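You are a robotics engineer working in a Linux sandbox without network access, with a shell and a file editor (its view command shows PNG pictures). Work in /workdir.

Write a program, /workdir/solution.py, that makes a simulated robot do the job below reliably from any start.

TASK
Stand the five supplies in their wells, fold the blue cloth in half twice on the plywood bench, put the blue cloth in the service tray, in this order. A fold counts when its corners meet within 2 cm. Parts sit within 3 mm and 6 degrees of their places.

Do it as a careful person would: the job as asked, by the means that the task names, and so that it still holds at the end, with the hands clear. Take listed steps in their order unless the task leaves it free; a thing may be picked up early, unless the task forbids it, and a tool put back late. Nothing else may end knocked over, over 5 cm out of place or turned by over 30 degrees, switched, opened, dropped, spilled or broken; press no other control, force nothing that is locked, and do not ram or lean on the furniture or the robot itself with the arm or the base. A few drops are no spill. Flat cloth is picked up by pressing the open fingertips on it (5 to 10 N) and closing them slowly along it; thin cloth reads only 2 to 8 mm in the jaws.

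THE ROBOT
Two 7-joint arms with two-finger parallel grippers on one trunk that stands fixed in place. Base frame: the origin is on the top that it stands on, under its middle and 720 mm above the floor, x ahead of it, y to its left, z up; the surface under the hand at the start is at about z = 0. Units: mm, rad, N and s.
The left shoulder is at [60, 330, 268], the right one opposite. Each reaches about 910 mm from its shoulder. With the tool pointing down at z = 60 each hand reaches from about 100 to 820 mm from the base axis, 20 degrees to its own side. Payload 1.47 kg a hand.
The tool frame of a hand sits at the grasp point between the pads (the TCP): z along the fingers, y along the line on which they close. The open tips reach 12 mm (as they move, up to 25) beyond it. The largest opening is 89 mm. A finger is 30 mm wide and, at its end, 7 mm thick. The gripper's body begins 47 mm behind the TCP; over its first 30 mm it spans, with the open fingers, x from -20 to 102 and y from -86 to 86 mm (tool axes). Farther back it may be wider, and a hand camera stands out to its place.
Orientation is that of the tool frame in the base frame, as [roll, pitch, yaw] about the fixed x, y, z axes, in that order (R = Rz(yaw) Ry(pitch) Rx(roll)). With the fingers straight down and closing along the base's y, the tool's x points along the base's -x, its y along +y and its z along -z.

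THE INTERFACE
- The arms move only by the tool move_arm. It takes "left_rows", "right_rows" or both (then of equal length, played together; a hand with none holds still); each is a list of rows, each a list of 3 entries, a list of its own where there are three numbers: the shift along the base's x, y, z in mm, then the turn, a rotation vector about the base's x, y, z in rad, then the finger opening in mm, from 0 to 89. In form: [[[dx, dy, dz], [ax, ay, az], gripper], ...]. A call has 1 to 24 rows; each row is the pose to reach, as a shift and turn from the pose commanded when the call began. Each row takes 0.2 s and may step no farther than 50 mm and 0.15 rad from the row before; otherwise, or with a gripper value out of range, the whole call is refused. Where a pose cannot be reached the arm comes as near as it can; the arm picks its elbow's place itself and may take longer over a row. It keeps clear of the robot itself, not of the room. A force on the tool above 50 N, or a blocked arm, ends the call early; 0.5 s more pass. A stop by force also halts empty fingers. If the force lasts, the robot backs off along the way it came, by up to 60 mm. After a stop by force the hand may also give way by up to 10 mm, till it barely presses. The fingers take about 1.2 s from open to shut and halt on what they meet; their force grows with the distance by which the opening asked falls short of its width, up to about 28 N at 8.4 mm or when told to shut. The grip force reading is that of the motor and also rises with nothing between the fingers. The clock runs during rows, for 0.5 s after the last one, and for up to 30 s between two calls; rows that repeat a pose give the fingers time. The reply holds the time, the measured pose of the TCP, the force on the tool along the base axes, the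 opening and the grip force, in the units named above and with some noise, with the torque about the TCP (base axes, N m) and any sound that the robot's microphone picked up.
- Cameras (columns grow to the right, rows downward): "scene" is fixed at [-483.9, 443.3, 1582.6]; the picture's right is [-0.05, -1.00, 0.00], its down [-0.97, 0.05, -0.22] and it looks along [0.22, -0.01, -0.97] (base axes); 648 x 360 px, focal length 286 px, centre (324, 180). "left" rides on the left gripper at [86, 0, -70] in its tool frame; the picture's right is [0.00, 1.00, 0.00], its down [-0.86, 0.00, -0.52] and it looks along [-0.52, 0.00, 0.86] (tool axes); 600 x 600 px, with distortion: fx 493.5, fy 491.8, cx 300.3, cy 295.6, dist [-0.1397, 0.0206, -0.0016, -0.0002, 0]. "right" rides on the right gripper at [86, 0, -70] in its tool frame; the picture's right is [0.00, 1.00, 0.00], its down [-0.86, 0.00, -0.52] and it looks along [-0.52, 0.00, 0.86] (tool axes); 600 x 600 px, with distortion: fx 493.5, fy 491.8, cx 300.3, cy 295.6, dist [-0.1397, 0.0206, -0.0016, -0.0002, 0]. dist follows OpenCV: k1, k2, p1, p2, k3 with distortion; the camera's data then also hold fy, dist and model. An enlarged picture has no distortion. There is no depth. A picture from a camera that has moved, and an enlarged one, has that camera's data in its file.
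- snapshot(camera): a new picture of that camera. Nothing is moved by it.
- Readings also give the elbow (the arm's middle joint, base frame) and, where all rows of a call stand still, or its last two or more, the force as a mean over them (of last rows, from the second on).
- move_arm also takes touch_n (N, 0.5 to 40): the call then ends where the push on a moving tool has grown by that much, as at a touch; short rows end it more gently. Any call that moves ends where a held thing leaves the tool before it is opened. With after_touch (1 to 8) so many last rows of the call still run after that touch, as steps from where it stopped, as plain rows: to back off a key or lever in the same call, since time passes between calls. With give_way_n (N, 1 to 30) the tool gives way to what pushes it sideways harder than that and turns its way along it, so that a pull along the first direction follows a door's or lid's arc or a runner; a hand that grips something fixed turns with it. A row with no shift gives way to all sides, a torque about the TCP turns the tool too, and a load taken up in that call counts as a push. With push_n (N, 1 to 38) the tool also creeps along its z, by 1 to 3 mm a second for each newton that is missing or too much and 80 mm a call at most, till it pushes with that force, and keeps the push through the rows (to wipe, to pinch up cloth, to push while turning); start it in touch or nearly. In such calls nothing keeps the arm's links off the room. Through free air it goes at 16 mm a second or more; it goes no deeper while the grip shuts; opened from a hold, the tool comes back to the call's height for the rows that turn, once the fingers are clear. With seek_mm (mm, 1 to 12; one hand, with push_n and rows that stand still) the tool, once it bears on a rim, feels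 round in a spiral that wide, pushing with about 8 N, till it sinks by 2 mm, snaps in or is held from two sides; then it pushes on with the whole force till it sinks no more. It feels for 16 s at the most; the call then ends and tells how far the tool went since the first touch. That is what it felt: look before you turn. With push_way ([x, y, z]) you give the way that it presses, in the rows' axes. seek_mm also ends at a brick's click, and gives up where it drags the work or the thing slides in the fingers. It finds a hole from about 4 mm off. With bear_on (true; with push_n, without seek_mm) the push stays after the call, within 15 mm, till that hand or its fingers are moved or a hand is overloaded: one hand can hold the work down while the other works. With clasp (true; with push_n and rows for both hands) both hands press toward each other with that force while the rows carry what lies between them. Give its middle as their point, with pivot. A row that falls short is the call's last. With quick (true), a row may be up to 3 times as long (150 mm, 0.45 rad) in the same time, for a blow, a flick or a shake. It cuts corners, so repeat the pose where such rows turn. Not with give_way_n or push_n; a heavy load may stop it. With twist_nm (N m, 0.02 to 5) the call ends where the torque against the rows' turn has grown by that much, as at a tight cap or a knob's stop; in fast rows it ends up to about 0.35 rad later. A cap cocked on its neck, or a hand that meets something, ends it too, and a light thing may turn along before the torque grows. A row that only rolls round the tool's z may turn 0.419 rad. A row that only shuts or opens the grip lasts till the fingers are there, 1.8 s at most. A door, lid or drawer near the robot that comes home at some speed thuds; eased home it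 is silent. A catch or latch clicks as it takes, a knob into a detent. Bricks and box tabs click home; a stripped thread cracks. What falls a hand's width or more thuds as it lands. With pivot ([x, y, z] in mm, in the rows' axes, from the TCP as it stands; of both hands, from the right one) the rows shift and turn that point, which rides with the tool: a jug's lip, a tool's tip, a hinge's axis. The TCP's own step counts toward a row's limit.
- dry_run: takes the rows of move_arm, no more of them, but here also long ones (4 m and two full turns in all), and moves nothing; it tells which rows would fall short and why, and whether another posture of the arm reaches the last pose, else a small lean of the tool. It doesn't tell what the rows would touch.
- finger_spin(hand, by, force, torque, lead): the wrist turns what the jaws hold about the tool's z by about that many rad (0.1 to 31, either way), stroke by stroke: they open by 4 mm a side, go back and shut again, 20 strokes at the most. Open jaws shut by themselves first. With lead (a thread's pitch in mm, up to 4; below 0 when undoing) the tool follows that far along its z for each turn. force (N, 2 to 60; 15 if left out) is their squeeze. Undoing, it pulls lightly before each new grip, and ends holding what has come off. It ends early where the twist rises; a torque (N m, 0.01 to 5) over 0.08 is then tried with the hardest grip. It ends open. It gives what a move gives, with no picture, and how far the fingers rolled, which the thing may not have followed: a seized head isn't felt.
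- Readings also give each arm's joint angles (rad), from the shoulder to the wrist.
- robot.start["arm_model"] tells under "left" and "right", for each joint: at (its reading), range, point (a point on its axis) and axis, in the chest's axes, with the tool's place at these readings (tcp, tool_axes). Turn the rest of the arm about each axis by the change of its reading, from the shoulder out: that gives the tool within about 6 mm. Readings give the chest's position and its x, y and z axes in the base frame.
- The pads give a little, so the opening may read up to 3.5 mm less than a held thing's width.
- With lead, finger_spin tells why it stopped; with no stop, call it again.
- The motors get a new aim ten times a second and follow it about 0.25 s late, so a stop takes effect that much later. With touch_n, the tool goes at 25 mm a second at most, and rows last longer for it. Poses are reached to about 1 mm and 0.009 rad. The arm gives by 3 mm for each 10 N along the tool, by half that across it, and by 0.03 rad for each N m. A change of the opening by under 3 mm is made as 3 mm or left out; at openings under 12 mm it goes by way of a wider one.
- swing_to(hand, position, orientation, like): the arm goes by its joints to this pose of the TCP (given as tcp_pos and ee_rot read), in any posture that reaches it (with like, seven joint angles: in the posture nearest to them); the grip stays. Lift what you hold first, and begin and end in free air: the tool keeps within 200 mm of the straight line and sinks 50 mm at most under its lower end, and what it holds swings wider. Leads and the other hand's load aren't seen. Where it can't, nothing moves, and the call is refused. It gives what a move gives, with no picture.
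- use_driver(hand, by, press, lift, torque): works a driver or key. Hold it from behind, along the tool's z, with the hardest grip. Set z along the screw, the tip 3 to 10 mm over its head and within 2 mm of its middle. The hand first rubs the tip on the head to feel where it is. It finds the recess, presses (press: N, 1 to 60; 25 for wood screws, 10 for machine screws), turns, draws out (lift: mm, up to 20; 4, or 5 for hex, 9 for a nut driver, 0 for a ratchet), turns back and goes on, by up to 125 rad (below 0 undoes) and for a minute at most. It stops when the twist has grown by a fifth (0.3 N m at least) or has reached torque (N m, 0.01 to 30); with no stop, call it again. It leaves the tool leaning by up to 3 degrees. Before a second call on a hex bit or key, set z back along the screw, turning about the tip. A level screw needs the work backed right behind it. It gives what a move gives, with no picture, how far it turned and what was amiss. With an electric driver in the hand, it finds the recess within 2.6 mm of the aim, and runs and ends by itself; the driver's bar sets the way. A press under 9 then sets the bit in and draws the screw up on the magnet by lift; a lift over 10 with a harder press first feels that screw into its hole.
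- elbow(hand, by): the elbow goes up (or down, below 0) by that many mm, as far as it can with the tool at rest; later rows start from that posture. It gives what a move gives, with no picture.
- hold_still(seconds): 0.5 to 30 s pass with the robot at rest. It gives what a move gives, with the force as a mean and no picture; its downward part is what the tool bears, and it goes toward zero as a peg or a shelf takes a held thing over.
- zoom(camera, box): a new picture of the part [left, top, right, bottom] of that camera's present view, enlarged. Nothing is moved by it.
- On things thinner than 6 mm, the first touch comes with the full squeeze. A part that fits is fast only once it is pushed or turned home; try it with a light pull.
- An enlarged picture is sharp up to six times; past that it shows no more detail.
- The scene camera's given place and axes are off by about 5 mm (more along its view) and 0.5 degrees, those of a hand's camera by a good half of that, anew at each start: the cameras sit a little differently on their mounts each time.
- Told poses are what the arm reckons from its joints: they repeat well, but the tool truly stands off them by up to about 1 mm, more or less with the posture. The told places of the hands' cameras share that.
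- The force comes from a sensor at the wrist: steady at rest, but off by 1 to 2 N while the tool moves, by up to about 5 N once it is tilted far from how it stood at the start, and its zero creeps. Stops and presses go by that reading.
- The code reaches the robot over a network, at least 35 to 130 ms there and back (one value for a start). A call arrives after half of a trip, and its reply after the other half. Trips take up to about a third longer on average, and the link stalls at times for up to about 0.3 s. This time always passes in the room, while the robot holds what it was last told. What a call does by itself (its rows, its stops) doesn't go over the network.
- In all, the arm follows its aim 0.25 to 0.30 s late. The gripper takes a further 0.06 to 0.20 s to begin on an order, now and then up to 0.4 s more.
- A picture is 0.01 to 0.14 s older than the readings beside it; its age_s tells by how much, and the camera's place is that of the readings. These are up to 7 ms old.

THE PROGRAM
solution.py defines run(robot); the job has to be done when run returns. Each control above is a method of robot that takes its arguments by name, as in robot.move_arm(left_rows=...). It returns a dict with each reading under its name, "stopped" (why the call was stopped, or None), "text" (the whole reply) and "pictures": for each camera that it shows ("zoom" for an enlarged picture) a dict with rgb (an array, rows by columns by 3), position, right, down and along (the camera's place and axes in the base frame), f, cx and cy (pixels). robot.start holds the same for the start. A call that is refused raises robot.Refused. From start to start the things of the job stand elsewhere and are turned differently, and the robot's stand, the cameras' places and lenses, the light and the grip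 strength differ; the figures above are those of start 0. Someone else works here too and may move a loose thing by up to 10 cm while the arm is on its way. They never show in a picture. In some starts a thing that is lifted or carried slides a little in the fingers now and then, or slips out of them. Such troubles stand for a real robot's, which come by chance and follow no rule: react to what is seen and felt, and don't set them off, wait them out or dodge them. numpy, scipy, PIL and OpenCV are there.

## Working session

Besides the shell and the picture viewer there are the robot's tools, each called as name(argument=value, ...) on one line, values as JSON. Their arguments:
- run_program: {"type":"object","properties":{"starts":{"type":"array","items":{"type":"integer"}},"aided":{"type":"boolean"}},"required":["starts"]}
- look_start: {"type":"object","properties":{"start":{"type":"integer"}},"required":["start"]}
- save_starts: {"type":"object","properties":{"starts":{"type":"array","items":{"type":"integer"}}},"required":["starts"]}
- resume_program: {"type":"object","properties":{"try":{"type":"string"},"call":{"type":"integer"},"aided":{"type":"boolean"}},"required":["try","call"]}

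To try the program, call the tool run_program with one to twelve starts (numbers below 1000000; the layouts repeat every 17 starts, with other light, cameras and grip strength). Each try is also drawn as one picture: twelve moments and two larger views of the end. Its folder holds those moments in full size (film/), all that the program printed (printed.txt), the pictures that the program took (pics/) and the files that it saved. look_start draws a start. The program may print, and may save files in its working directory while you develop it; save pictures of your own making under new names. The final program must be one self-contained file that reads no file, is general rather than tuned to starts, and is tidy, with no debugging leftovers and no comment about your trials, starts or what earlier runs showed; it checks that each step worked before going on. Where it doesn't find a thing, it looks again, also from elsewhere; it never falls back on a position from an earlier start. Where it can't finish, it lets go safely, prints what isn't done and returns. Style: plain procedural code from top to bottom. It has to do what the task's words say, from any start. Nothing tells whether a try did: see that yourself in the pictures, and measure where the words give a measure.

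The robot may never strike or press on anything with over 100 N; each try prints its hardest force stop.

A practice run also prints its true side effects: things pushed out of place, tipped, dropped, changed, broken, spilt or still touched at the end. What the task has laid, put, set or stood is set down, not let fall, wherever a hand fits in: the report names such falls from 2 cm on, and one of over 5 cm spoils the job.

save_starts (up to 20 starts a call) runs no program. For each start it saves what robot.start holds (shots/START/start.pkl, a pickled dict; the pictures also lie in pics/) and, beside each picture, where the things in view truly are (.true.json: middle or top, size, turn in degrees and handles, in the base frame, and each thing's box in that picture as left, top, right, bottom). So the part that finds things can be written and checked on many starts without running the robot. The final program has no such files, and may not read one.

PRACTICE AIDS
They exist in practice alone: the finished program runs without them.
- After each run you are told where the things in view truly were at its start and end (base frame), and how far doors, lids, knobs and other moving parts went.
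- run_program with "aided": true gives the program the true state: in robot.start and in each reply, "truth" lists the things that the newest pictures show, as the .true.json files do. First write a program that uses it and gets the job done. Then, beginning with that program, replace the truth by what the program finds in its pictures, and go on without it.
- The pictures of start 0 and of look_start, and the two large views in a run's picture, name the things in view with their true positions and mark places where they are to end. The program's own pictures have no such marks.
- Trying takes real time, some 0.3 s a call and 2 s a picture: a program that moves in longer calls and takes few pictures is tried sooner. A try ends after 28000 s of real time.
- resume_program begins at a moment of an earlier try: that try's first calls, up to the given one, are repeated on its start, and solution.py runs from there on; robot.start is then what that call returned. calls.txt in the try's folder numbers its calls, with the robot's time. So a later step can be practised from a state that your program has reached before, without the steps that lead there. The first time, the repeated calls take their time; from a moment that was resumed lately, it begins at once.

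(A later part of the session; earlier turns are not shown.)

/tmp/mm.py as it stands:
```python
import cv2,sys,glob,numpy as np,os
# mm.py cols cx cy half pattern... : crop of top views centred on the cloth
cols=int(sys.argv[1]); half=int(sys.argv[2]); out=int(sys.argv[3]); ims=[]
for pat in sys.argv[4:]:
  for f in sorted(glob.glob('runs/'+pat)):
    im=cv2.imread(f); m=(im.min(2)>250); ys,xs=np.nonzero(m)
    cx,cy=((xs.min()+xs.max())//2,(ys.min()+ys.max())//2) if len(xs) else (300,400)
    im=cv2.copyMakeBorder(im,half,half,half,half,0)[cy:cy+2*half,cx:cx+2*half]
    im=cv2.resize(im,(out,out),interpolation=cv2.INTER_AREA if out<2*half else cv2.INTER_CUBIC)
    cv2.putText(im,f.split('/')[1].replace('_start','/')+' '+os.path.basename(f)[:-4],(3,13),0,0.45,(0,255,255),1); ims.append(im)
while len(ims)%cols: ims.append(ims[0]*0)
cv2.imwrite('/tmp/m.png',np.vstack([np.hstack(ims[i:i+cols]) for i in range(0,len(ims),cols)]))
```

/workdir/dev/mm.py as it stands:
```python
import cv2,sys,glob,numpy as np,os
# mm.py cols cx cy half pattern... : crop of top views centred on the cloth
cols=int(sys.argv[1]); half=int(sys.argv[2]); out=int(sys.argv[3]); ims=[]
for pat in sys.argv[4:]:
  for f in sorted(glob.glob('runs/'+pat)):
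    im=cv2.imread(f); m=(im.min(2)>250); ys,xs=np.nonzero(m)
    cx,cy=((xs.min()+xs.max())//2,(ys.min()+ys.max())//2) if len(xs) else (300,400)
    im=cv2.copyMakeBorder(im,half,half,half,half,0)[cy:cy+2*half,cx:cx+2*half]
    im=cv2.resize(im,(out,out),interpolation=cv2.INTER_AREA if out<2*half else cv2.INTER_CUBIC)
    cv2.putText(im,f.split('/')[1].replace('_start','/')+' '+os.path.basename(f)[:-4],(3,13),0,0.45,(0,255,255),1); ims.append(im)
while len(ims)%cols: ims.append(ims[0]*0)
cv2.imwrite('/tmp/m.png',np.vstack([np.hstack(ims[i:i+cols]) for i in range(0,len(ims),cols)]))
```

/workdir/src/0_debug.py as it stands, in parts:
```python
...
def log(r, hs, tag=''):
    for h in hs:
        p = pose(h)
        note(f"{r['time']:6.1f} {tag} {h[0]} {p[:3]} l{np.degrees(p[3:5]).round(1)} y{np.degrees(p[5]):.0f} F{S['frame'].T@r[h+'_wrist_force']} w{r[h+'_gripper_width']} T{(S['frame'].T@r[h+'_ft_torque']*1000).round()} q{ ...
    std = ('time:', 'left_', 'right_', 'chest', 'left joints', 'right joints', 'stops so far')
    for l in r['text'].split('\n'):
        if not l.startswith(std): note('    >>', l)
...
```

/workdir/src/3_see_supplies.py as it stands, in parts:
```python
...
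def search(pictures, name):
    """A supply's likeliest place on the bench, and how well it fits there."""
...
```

```bash
cd /workdir; cat > dev/apex.py <<'EOF'
import re,glob,sys,numpy as np
# every right-hand pinch after a 'wide' view: pose at press, result, true corners
for pat in sys.argv[1:]:
  for d in sorted(glob.glob('runs/'+pat)):
    try: L=open(d+'/log.txt').read().split('\n')
    except: continue
    wide=None; last=None; out=[]; first=False
    for i,l in enumerate(L):
        if 'note span' in l: span=l.split()[2:4]
        m=re.search(r'CLOTH (\w+) (\d+) (\[\[.*\]\]) (\[.*\]) ([\d.]+)',l)
        if m:
            if wide and out: print(d[5:].replace('_start','/'),wide[0],span0,wide[1],wide[2],' | '.join(out))
            out=[]; wide=(m[2],m[3].replace(' ',''),m[5]) if m[1]=='wide' else None; span0=span if wide else None
        if wide and 'note pinched right' in l:
            # pose two lines up
            ps=[x for x in L[max(0,i-8):i] if re.match(r'\s*[\d.]+ .*r \[',x)]
            p=ps[-2] if len(ps)>1 else ''
            mm=re.search(r'r \[(.*?)\] l\[(.*?)\] y(-?\d+)',p)
            out.append(f"w{l.split()[3][:2]}>{l.split()[4]} @{','.join(str(round(float(x))) for x in mm[1].split()[:2])} l{','.join(str(round(float(x))) for x in mm[2].split())} y{mm[3]}" if mm else '?')
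EOF
python3 dev/apex.py '115_*' '116_*' '117_*' | cut -c1-260
```

```text
115/100 360 ['382', '397'] [[913,262,5],[629,212,1],[487,394,18],[622,127,11]] 0.46 w36>2.0 @638,164 l0,1 y68
115/101 838 ['366', '381'] [[903,218,3],[625,124,1],[504,345,0],[625,75,19]] 0.41 w36>2.0 @638,110 l0,1 y69
115/102 276 ['365', '380'] [[959,215,8],[670,91,1],[539,363,20],[660,75,8]] 0.5 w36>2.8 @676,111 l0,0 y71
115/103 389 ['379', '394'] [[600,79,1],[478,362,21],[627,87,3],[901,211,3]] 0.48 w36>3.6 @617,118 l0,0 y67 | w20>1.6 @600,149 l0,1 y111 | w20>0.0 @652,126 l0,0 y382 | w20>2.4 @615,111 l0,0 y66
115/103 670 ['391', '400'] [[494,352,0],[633,91,10],[909,228,21],[627,71,1]] 0.5 w36>2.0 @641,111 l0,0 y71
115/104 532 ['327', '342'] [[857,207,10],[696,128,1],[490,347,30],[554,117,5]] 0.45 w36>2.4 @702,157 l0,0 y101
115/104 566 ['269', '267'] [[903,194,5],[604,311,10],[529,56,31],[756,156,1]] 0.64 w36>2.8 @807,81 l0,0 y126
115/104 745 ['355', '370'] [[506,343,1],[589,181,4],[882,222,5],[625,76,1]] 0.43 w36>2.0 @638,114 l0,0 y74
115/105 351 ['333', '348'] [[920,219,1],[751,116,1],[552,330,2],[678,110,5]] 0.4 w36>2.4 @761,156 l0,0 y79
115/106 506 ['161', '176'] [[674,244,9],[539,357,22],[584,111,8],[591,213,5]] 0.27 w36>3.3 @604,145 l0,0 y59
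115/106 545 ['205', '203'] [[501,262,17],[551,56,21],[815,25,14],[811,332,11]] 0.73 w36>2.9 @784,47 l0,0 y144
115/106 761 ['371', '386'] [[541,352,16],[669,129,1],[950,200,12],[637,215,1]] 0.42 w36>2.0 @692,136 l0,0 y78
115/106 798 ['248', '246'] [[555,55,13],[861,8,1],[908,299,10],[590,286,10]] 0.76 w36>2.4 @830,30 l0,0 y147
115/106 937 ['375', '390'] [[555,361,23],[693,101,1],[953,211,8],[654,110,1]] 0.45 w36>2.4 @699,127 l0,0 y81
115/107 354 ['337', '352'] [[886,220,4],[678,137,2],[486,354,1],[630,76,1]] 0.45 w36>1.6 @639,117 l1,1 y77 | w36>0.4 @644,124 l1,1 y77 | w36>3.2 @644,131 l0,0 y77
115/107 433 ['251', '249'] [[877,304,2],[765,147,3],[532,45,4],[844,55,1]] 0.51 w36>0.0 @807,67 l0,0 y169 | w36>3.6 @801,69 l1,0 y169 | w20>2.4 @783,42 l0,0 y214
115/108 346 ['369', '384'] [[956,189,13],[683,77,1],[539,362,10],[656,66,3]] 0.47 w36>0.0 @674,102 l1,0 y67 | w36>1.6 @679,110 l0,0 y67 | w36>3.2 @680,116 l0,0 y67
115/109 411 ['371', '386'] [[908,209,2],[619,96,1],[478,361,8],[631,84,16]] 0.43 w36>2.3 @634,121 l0,0 y54
115/110 398 ['386', '400'] [[970,197,15],[662,83,1],[531,352,13],[651,93,3]] 0.44 w36>1.2 @676,124 l0,0 y73 | w36>1.9 @678,133 l0,0 y73
115/110 732 ['284', '299'] [[772,146,1],[548,370,3],[536,65,3],[865,70,3]] 0.7 w36>3.1 @565,94 l0,0 y401
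115/110 776 ['255', '253'] [[620,327,1],[565,56,0],[851,49,1],[908,169,3]] 0.62 w36>2.9 @818,69 l0,0 y152
115/110 983 ['348', '363'] [[546,369,12],[639,157,29],[920,252,4],[707,192,1]] 0.43 w36>1.9 @749,169 l0,0 y95
115/110 1020 ['261', '259'] [[553,62,15],[831,99,1],[740,210,6],[656,325,2]] 0.58 w36>3.6 @808,64 l0,0 y140 | w20>0.0 @776,55 l1,0 y184 | w20>0.0 @812,101 l0,0 y95 | w20>2.4 @815,59 l0,0 y140
115/111 440 ['337', '352'] [[937,225,1],[744,116,1],[544,360,8],[678,65,1]] 0.46 w36>2.5 @689,102 l0,0 y76
116/112 112 ['346', '361'] [[670,79,1],[551,366,2],[638,79,1],[918,206,1]] 0.47 w36>3.4 @657,116 l0,0 y67
116/112 149 ['248', '246'] [[858,45,3],[554,66,2],[853,22,5],[847,328,1]] 0.46 w36>4.2 @829,56 l0,0 y128 | w20>1.9 @795,54 l0,0 y174
116/112 272 ['339', '354'] [[574,341,2],[636,83,12],[926,223,8],[629,79,1]] 0.42 w36>2.3 @646,118 l0,0 y68
116/112 399 ['332', '347'] [[617,88,4],[810,269,9],[636,359,2],[582,329,3]] 0.39 w36>3.0 @623,128 l0,0 y81
116/112 435 ['231', '229'] [[841,28,1],[740,321,13],[578,182,4],[580,81,5]] 0.46 w36>3.4 @807,46 l0,0 y154
116/113 109 ['370', '385'] [[904,201,11],[625,95,1],[493,354,10],[607,60,1]] 0.47 w36>1.6 @623,99 l0,0 y68 | w36>2.0 @627,108 l0,0 y68
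116/114 108 ['368', '383'] [[644,84,3],[554,331,11],[653,73,1],[938,223,12]] 0.46 w36>4.2 @670,110 l0,0 y71 | w20>0.0 @649,140 l0,0 y116 | w23>1.5 @705,121 l0,0 y386 | w20>2.3 @667,103 l0,1 y71
116/114 537 ['236', '251'] [[769,186,11],[632,208,1],[532,362,12],[680,91,12]] 0.35 w36>2.7 @693,126 l0,0 y75
116/115 113 ['360', '375'] [[893,211,9],[651,206,1],[492,348,21],[615,66,9]] 0.41 w36>0.0 @629,104 l0,0 y69 | w36>2.4 @632,111 l0,0 y68
116/116 104 ['327', '342'] [[864,223,13],[670,122,1],[482,359,18],[588,94,5]] 0.43 w36>0.0 @678,147 l0,0 y95 | w36>2.4 @678,156 l0,0 y96
116/117 108 ['362', '377'] [[904,264,12],[617,124,1],[491,401,8],[611,115,1]] 0.46 w36>2.9 @627,152 l0,0 y69
116/118 117 ['356', '371'] [[892,221,8],[622,139,1],[496,333,1],[617,79,5]] 0.39 w36>0.0 @629,118 l0,0 y72 | w36>0.0 @632,126 l0,0 y72 | w36>0.3 @633,131 l0,0 y72
116/118 283 ['364', '379'] [[896,209,1],[606,187,1],[491,352,1],[585,251,17]] 0.22 w36>2.1 @823,195 l0,0 y270
116/118 319 ['347', '345'] [[885,151,1],[672,228,1],[491,351,2],[623,268,19]] 0.24 w36>3.1 @856,178 l1,0 y147
116/118 477 ['327', '342'] [[865,225,1],[609,151,1],[474,350,10],[619,90,1]] 0.4 w36>1.8 @634,128 l0,0 y70
116/119 114 ['363', '378'] [[956,204,14],[669,106,1],[564,333,2],[659,62,1]] 0.5 w36>1.6 @677,101 l0,0 y69 | w36>3.1 @680,111 l0,0 y69
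116/119 171 ['264', '262'] [[904,310,2],[818,35,1],[588,64,2],[850,31,1]] 0.49 w36>2.9 @826,45 l0,0 y138
116/120 111 ['398', '400'] [[608,64,2],[489,361,13],[624,82,3],[902,215,4]] 0.48 w36>3.7 @624,104 l0,0 y66 | w20>1.9 @609,135 l0,0 y111
116/120 240 ['376', '391'] [[483,354,10],[600,74,11],[913,193,1],[601,74,1]] 0.48 w36>3.7 @621,111 l0,0 y62 | w20>1.9 @604,143 l0,0 y107
116/120 541 ['261', '276'] [[777,285,4],[502,349,1],[797,237,1],[765,79,8]] 0.37 w36>5.9 @762,248 l0,0 y169 | w20>1.9 @736,225 l0,0 y215
116/121 109 ['320', '335'] [[861,229,12],[701,163,1],[493,336,7],[611,69,3]] 0.48 w36>2.9 @622,108 l0,0 y72
116/121 209 ['235', '250'] [[723,161,1],[691,202,1],[501,381,2],[513,75,6]] 0.45 w36>2.9 @533,110 l0,0 y60
116/121 537 ['327', '342'] [[478,354,12],[645,85,10],[848,204,16],[607,66,4]] 0.44 w36>2.0 @620,105 l0,0 y72
116/122 112 ['359', '374'] [[950,204,2],[667,129,3],[549,357,9],[679,76,12]] 0.4 w36>2.4 @688,112 l0,0 y74
116/122 414 ['233', '248'] [[549,179,1],[571,286,1],[825,268,1],[732,176,3]] 0.33 w36>2.8 @764,204 l0,0 y100
116/122 446 ['247', '245'] [[556,201,4],[574,96,2],[807,156,3],[841,148,1]] 0.44 w36>2.8 @816,121 l0,0 y230
116/123 109 ['327', '342'] [[926,214,1],[738,168,1],[541,336,5],[660,74,9]] 0.47 w36>2.5 @670,111 l0,0 y75
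117/124 108 ['355', '370'] [[902,235,7],[627,71,1],[487,353,15],[625,66,4]] 0.41 w36>1.7 @636,106 l0,0 y72 | w36>2.1 @639,114 l0,0 y72
117/125 110 ['363', '378'] [[955,202,13],[682,115,1],[540,352,4],[660,65,4]] 0.44 w36>2.8 @673,103 l0,0 y70
117/126 118 ['366', '381'] [[905,216,3],[624,58,1],[482,360,7],[627,76,5]] 0.45 w36>0.7 @634,99 l0,0 y72 | w36>0.0 @639,106 l0,0 y72 | w36>2.1 @641,112 l0,0 y72
117/126 268 ['321', '336'] [[479,346,20],[654,213,2],[750,193,1],[537,103,13]] 0.39 w36>1.8 @566,121 l0,0 y65
117/126 306 ['232', '230'] [[525,47,23],[550,294,1],[764,342,5],[771,19,16]] 0.64 w36>2.8 @775,44 l0,0 y141
117/127 128 ['229', '244'] [[737,96,3],[795,252,8],[537,254,1],[493,155,16]] 0.52 w36>5.9 @751,133 l0,0 y77 | w20>0.3 @727,161 l0,0 y122 | w23>1.3 @782,150 l1,0 y392 | w20>0.0 @751,125 l1,0 y77 | w28>2.3 @706,193 l0,0 y122
117/127 249 ['210', '208'] [[823,168,1],[757,311,8],[504,107,1],[699,197,1]] 0.58 w36>3.3 @868,131 l1,0 y179
117/128 104 ['354', '369'] [[953,214,1],[659,85,1],[546,322,1],[682,51,1]] 0.47 w36>1.7 @692,87 l0,0 y73 | w36>2.5 @695,96 l0,0 y74
117/129 118 ['347', '362'] [[670,76,2],[546,325,4],[646,76,1],[923,199,1]] 0.46 w36>3.9 @670,111 l0,0 y58 | w20>0.0 @656,145 l0,0 y103 | w23>2.0 @707,116 l0,0 y374
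117/129 195 ['273', '271'] [[584,327,1],[590,45,3],[845,59,4],[759,268,5]] 0.6 w36>3.1 @838,58 l0,1 y191
117/129 320 ['365', '380'] [[945,191,16],[636,103,2],[521,329,11],[631,108,1]] 0.44 w36>3.1 @916,202 l18,-5 y164
117/130 114 ['366', '381'] [[908,206,10],[624,111,1],[494,349,1],[608,64,11]] 0.48 w36>1.2 @624,101 l0,0 y73 | w36>1.9 @626,108 l1,0 y73
117/131 108 ['329', '344'] [[704,91,1],[529,349,12],[604,212,4],[914,225,11]] 0.49 w36>2.9 @714,131 l0,1 y79
117/132 115 ['368', '383'] [[896,200,6],[619,83,1],[493,360,23],[614,70,6]] 0.41 w36>2.0 @629,105 l0,0 y69
117/132 233 ['374', '389'] [[482,354,13],[622,100,3],[908,212,4],[611,93,2]] 0.43 w36>3.6 @653,120 l0,0 y94 | w20>2.0 @622,139 l0,0 y138
117/133 104 ['328', '343'] [[865,209,14],[702,115,1],[489,349,27],[577,103,5]] 0.44 w36>2.4 @707,156 l0,1 y88
117/133 209 ['263', '278'] [[693,122,2],[483,337,3],[462,153,7],[793,110,3]] 0.54 w36>5.6 @759,230 l0,0 y228 | w20>0.0 @768,198 l0,0 y274 | w23>2.0 @726,234 l1,0 y183
117/133 277 ['240', '238'] [[771,228,4],[547,34,9],[626,217,4],[856,144,1]] 0.37 w36>2.4 @840,57 l0,0 y145
117/134 111 ['368', '383'] [[897,260,16],[610,130,1],[482,402,11],[607,123,10]] 0.45 w36>0.8 @621,158 l0,0 y64 | w36>1.3 @624,166 l0,0 y63 | w36>0.3 @626,172 l0,0 y63
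117/134 313 ['312', '327'] [[721,313,31],[588,247,1],[482,410,5],[709,193,12]] 0.29 w36>1.9 @709,229 l1,0 y110
117/135 116 ['368', '383'] [[904,218,1],[636,121,1],[489,351,17],[624,72,5]] 0.41 w36>1.5 @636,111 l0,0 y73 | w36>1.1 @640,120 l0,0 y73 | w36>1.5 @641,124 l0,0 y73
117/135 297 ['266', '281'] [[479,355,17],[724,163,26],[817,95,1],[731,182,9]] 0.29 w36>4.0 @774,235 l0,0 y194 | w20>0.0 @760,205 l0,1 y239 | w23>2.1 @749,260 l0,1 y148
```

```bash
cd /workdir; cat > dev/depths.py <<'EOF'
import re,glob,sys,numpy as np,ast
rows=[]
for d in sorted(glob.glob('runs/1[01]*_start*')+glob.glob('runs/09*_start*')):
    try: L=open(d+'/log.txt').read().split('\n')
    except: continue
    C=None;n=0
    for i,l in enumerate(L):
        m=re.search(r'CLOTH (\w+) (\d+) (\[\[.*\]\]) (\[.*\]) ([\d.]+)',l)
        if m: C=np.array(ast.literal_eval(m[3])); tag=m[1]; n=0; openn=float(m[5])
        m=re.search(r'note pinched (left|right) ([\d.]+) ([\d.]+)',l)
        if m and C is not None:
            ps=[x for x in L[max(0,i-10):i] if re.match(r'\s*[\d.]+ .*'+m[1][0]+r' \[',x)]
            if len(ps)<2: continue
            mm=re.search(r'[lr] \[(.*?)\] l\[(.*?)\] y(-?\d+) F\[(.*?)\]',ps[-2])
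            p=np.array(mm[1].split(),float); lean=np.array(mm[2].split(),float)
            tip=p[:2]+np.radians(lean)*24
            dist=np.linalg.norm(C[:,:2]-tip,axis=1); k=np.argsort(dist)
            rows.append((m[1],tag,float(m[2]),n,dist[k[0]],dist[k[1]],k[0],float(m[3]),np.linalg.norm(lean),int(mm[3]),d[5:],C[k[0],2],openn)); n+=1
import pickle; pickle.dump(rows,open('/tmp/rows.pkl','wb'))
for hand,tag in (('left','trail'),('right','wide'),('right','bench')):
    print(hand,tag)
    R=[r for r in rows if r[0]==hand and r[1]==tag and r[2]==36 and r[5]>r[4]+25]
    for lo,hi in ((0,20),(20,26),(26,30),(30,34),(34,38),(38,42),(42,47),(47,53),(53,65)):
        print('  ',lo,hi,' '.join(f"{r[7]}{'*'*r[3]}" for r in R if lo<=r[4]<hi))
    R=[r for r in rows if r[0]==hand and r[1]==tag and r[2]==36 and r[5]<=r[4]+25 and r[4]<60]
    print(' two:',' '.join(f"({r[4]:.0f},{r[5]:.0f}){r[7]}{'*'*r[3]}" for r in sorted(R,key=lambda r:r[5])))
print('narrow'); 
for w in (20,23,28,34):
    print(w,' '.join(f"({r[4]:.0f}){r[7]}" for r in sorted(rows,key=lambda r:r[4]) if r[2]==w))
EOF
python3 dev/depths.py
```

```text
left trail
   0 20 8.0 2.0 1.3 2.7 2.8 2.4 2.8 3.2 10.5 3.2 3.0 2.8 2.0 3.1 2.8 2.0
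   20 26 2.3 2.9 2.7 3.2 2.0 2.4 7.6 2.8 2.8 3.0 2.9 3.2 2.4 2.9 2.0 2.3 2.9 3.1 2.8 3.2 2.8 3.6 8.4 2.0 2.7 2.8 3.8 2.9 2.5 2.3
   26 30 3.1 1.6 2.9 0.4 3.2 3.1 2.9 0.0 3.2 2.0 1.9 3.2 2.7
   30 34 3.2 2.6 2.9* 2.9 3.6 2.4 2.8 2.9 2.8 3.5 2.8 2.4 2.9 3.1 2.8 4.3 2.8 4.0 2.9 3.6
   34 38 2.0* 3.6 2.1 2.1* 2.9 4.1 2.3 2.9 3.2 1.9 2.9
   38 42 2.4 2.9 1.9 1.9 3.5 2.1 2.8 2.9 3.2 2.0 2.5 2.9 1.9 2.8 2.8 2.4 2.8 0.7
   42 47 2.8 2.9 3.1 2.9 2.3 3.1 8.5 2.3 2.1 1.6 2.8 1.6 3.2 2.9 2.9 2.4 2.8 2.8 2.8 2.4 3.9 2.8 3.6 2.9
   47 53 2.6 2.1* 1.9 0.0* 0.4
   53 65 2.8 2.4* 0.7** 3.5*
 two: (5,18)2.4** (22,23)2.7 (15,35)2.0 (25,36)1.9 (16,38)2.0 (23,38)0.3 (30,41)2.3* (44,45)2.9 (30,46)2.9 (43,62)2.3 (43,65)2.8
right wide
   0 20 2.3 2.4 2.4 2.0 2.4 1.2 0.8* 0.0** 1.1 2.5* 2.0* 2.7 1.6 1.9* 2.3 1.6 2.0* 0.0* 0.3** 1.6 3.1* 2.8 3.1 1.2 1.9* 1.5 1.1* 1.5**
   20 26 2.0 2.3* 2.4 3.2 2.0 2.8 3.1 3.5
   26 30 3.1 2.9 1.3** 2.4 0.0
   30 34 1.5 3.9 3.8 1.8
   34 38 2.4 2.9 2.3 3.8 2.3 3.2 2.8 1.6 3.5 3.5 4.0 2.9 2.7 2.4* 1.9
   38 42 2.9 0.0 2.5 2.5 2.7 4.3 3.2 2.0 1.2 2.1 2.5 2.3 3.2 2.0 2.4 3.3 2.4 0.0 3.1 2.9 3.6 3.0 3.4 0.0 3.1 2.9 2.9 2.5 5.9 2.9 2.4
   42 47 2.4 3.6* 2.8
   47 53 2.5* 2.6 2.1* 1.9 2.4*
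   53 65 2.5 3.3
 two: (13,28)2.9 (24,28)0.0 (19,28)2.0 (29,29)0.8** (13,33)2.0** (31,34)2.3** (32,34)1.6 (31,34)2.0** (32,34)2.0** (29,35)2.5 (30,36)8.0 (19,36)1.9* (32,36)4.0 (25,37)3.5 (36,37)2.8 (29,37)2.3 (30,37)0.8 (15,37)1.6 (27,38)2.4 (19,38)2.0 (38,38)4.4 (33,38)1.7 (25,38)2.0 (15,38)2.6 (33,39)0.0 (36,39)4.4 (28,39)1.6 (21,40)2.8 (27,40)3.0 (22,40)2.3 (31,40)4.1 (38,40)4.5 (29,40)3.4 (29,40)2.3 (39,40)0.9 (16,40)2.1 (32,40)2.3 (37,41)5.9 (40,41)4.5 (39,41)1.9* (19,41)1.4 (37,41)4.2 (31,41)4.4 (27,41)0.0 (30,41)2.9 (34,41)1.8 (22,41)0.0 (32,41)2.0 (30,41)0.0 (28,41)4.0 (32,41)0.0 (35,41)0.0 (18,41)3.2 (40,42)0.0 (36,42)1.7 (31,42)4.2 (24,42)3.2 (39,42)2.8 (37,42)0.0 (22,42)0.0 (36,42)2.1 (40,42)3.4 (25,42)2.8 (28,42)2.3 (42,42)3.7 (36,42)2.3 (39,42)1.6 (33,42)3.6 (40,43)3.2 (20,43)2.2* (24,43)0.7 (19,43)1.3 (22,43)3.7 (22,43)2.0 (35,43)3.9 (43,43)1.6 (40,43)1.2 (29,43)4.1 (38,45)2.3* (38,46)1.3* (38,47)2.5* (27,48)2.4 (37,48)2.8* (40,49)2.0 (43,49)2.0* (37,50)3.6 (31,50)0.0* (34,50)1.6* (45,51)2.1* (30,51)2.0* (33,51)0.0* (36,51)0.4* (40,51)1.6* (42,52)1.9* (39,52)1.6 (46,52)0.0* (49,53)1.9* (45,53)0.3** (39,55)3.2** (45,56)1.9** (39,56)2.5 (50,57)1.3** (35,57)3.2** (39,57)2.1** (39,61)2.0 (51,62)1.6** (42,64)2.4 (45,66)4.3 (45,67)1.3*
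right bench
   0 20 4.9 3.9 3.8 4.0 2.8 4.3 3.5
   20 26 3.9 3.3 3.2 4.0 3.7 3.8 3.8 3.2 4.0 4.0 2.7 4.0 2.8 4.0 4.0 3.2 3.3 3.6 8.0 2.4 2.4 3.5
   26 30 6.0 3.1 3.5 3.1 3.6 3.6 4.0 3.6 8.8 2.4 4.4 3.6 4.4 4.0 9.9 3.8 2.8 3.1 3.5 2.9 4.7 3.2 3.5 2.8 4.1 3.2 3.6 2.9 3.6 3.2 3.1 2.7 3.0 3.6 3.6 3.8 3.5 3.8 3.1 9.9 0.0 3.5 9.5 3.7 4.0 1.6 4.4
   30 34 3.6 3.1 3.1 3.1 3.7 4.0 2.8 3.7 10.4 3.6 3.0 3.6 2.8 4.0 3.6 3.6 3.1 2.7 2.4
   34 38 3.4 4.5 2.4 3.1 4.0 2.8* 3.9 4.5 3.6 1.9*
   38 42 2.9 4.7 2.1
   42 47 5.3 7.6
   47 53 3.6
   53 65 
 two: (14,25)2.3 (17,27)3.2 (27,27)4.8 (29,29)4.0 (20,29)8.8 (30,31)3.6 (26,31)4.3 (21,32)3.6 (28,34)9.6 (33,36)2.6 (36,38)4.3 (35,39)2.6* (28,41)9.8 (30,41)1.3 (34,44)3.5 (39,45)3.4 (37,47)3.1 (38,49)5.5 (38,49)3.2 (47,49)4.0 (34,50)4.4 (44,50)4.5 (32,50)2.4 (28,51)3.2 (48,59)9.6 (57,59)9.9 (53,60)4.4 (39,60)2.8 (51,69)3.5 (54,69)3.2* (54,74)2.5 (59,77)1.6
narrow
20 (5)0.0 (10)0.0 (11)1.2 (11)2.8 (12)2.4 (14)0.0 (15)0.0 (17)0.0 (17)0.0 (18)2.4 (19)0.0 (19)2.5 (19)2.0 (20)2.2 (21)2.9 (21)0.0 (21)2.4 (22)2.4 (22)1.5 (23)0.0 (24)0.0 (25)1.9 (25)2.0 (25)0.0 (25)1.2 (25)1.3 (26)0.0 (26)2.0 (26)0.0 (26)0.0 (26)3.2 (27)0.0 (27)0.0 (27)2.4 (27)1.5 (28)1.6 (28)0.0 (28)0.0 (29)1.3 (29)0.0 (29)2.4 (29)0.0 (29)2.4 (30)2.3 (30)2.0 (30)1.2 (31)0.0 (31)1.1 (31)1.5 (32)1.6 (32)2.1 (32)2.0 (33)0.0 (35)0.0 (37)2.0 (37)0.0 (37)0.0 (38)3.3 (39)2.6 (40)2.0 (41)1.9 (42)0.0 (43)2.4 (44)1.9 (46)3.1 (46)0.0 (49)0.8 (50)0.4 (50)0.0 (51)0.7 (52)0.0 (52)0.9 (53)2.0 (53)2.0 (54)0.8 (55)2.1 (55)2.2 (55)2.2 (55)0.9 (55)0.0 (55)1.9 (55)3.2 (56)2.0 (56)0.0 (56)0.0 (56)0.0 (58)2.1 (58)0.0 (58)0.0 (59)1.6 (59)2.1 (59)1.2 (59)1.2 (59)0.0 (60)0.3 (60)0.0 (61)3.6 (61)0.0 (61)1.6 (61)1.6 (61)0.3 (61)1.5 (61)1.7 (61)0.8 (61)0.3 (61)0.0 (62)0.4 (62)0.0 (62)2.4 (62)0.0 (62)0.0 (62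)0.0 (63)0.3 (63)1.9 (63)0.0 (63)1.2 (63)0.7 (63)1.9 (63)0.0 (63)0.0 (63)1.6 (64)2.4 (64)1.1 (64)1.9 (64)1.5 (64)0.3 (64)1.2 (65)0.0 (65)1.6 (65)2.4 (65)0.0 (66)0.0 (66)1.6 (66)0.7 (66)0.8 (66)0.3 (66)1.6 (67)1.9 (67)0.7 (67)1.9 (67)1.2 (67)2.0 (67)2.8 (67)2.6 (67)0.3 (67)0.0 (67)1.6 (68)1.1 (68)0.0 (68)2.4 (69)1.9 (69)1.9 (69)9.0 (70)0.0 (70)0.0 (91)0.0 (93)0.0 (96)0.0 (97)0.0 (98)1.9 (115)0.0 (132)2.0 (136)0.0
23 (17)2.8 (28)1.8 (55)2.0 (61)2.3 (62)0.0 (63)0.0 (64)2.5 (69)2.3 (70)1.3 (71)0.0 (71)1.5 (74)1.6 (80)0.8 (81)2.1 (117)2.0 (137)0.0 (149)0.4
28 (60)2.3 (90)2.0 (98)0.0 (102)2.8 (102)2.3
34 (111)0.0
```

```bash
cd /workdir; python3 dev/mm.py 8 260 240 '117_start12[69]/K*[we].png' '117_start12[69]/K*bench.png' '117_start13[2345]/K*wide.png' '117_start132/K*bench.png' '117_start128/K*_strip.png' '117_start131/K*_tray.png'
```

```text
(no output)
```

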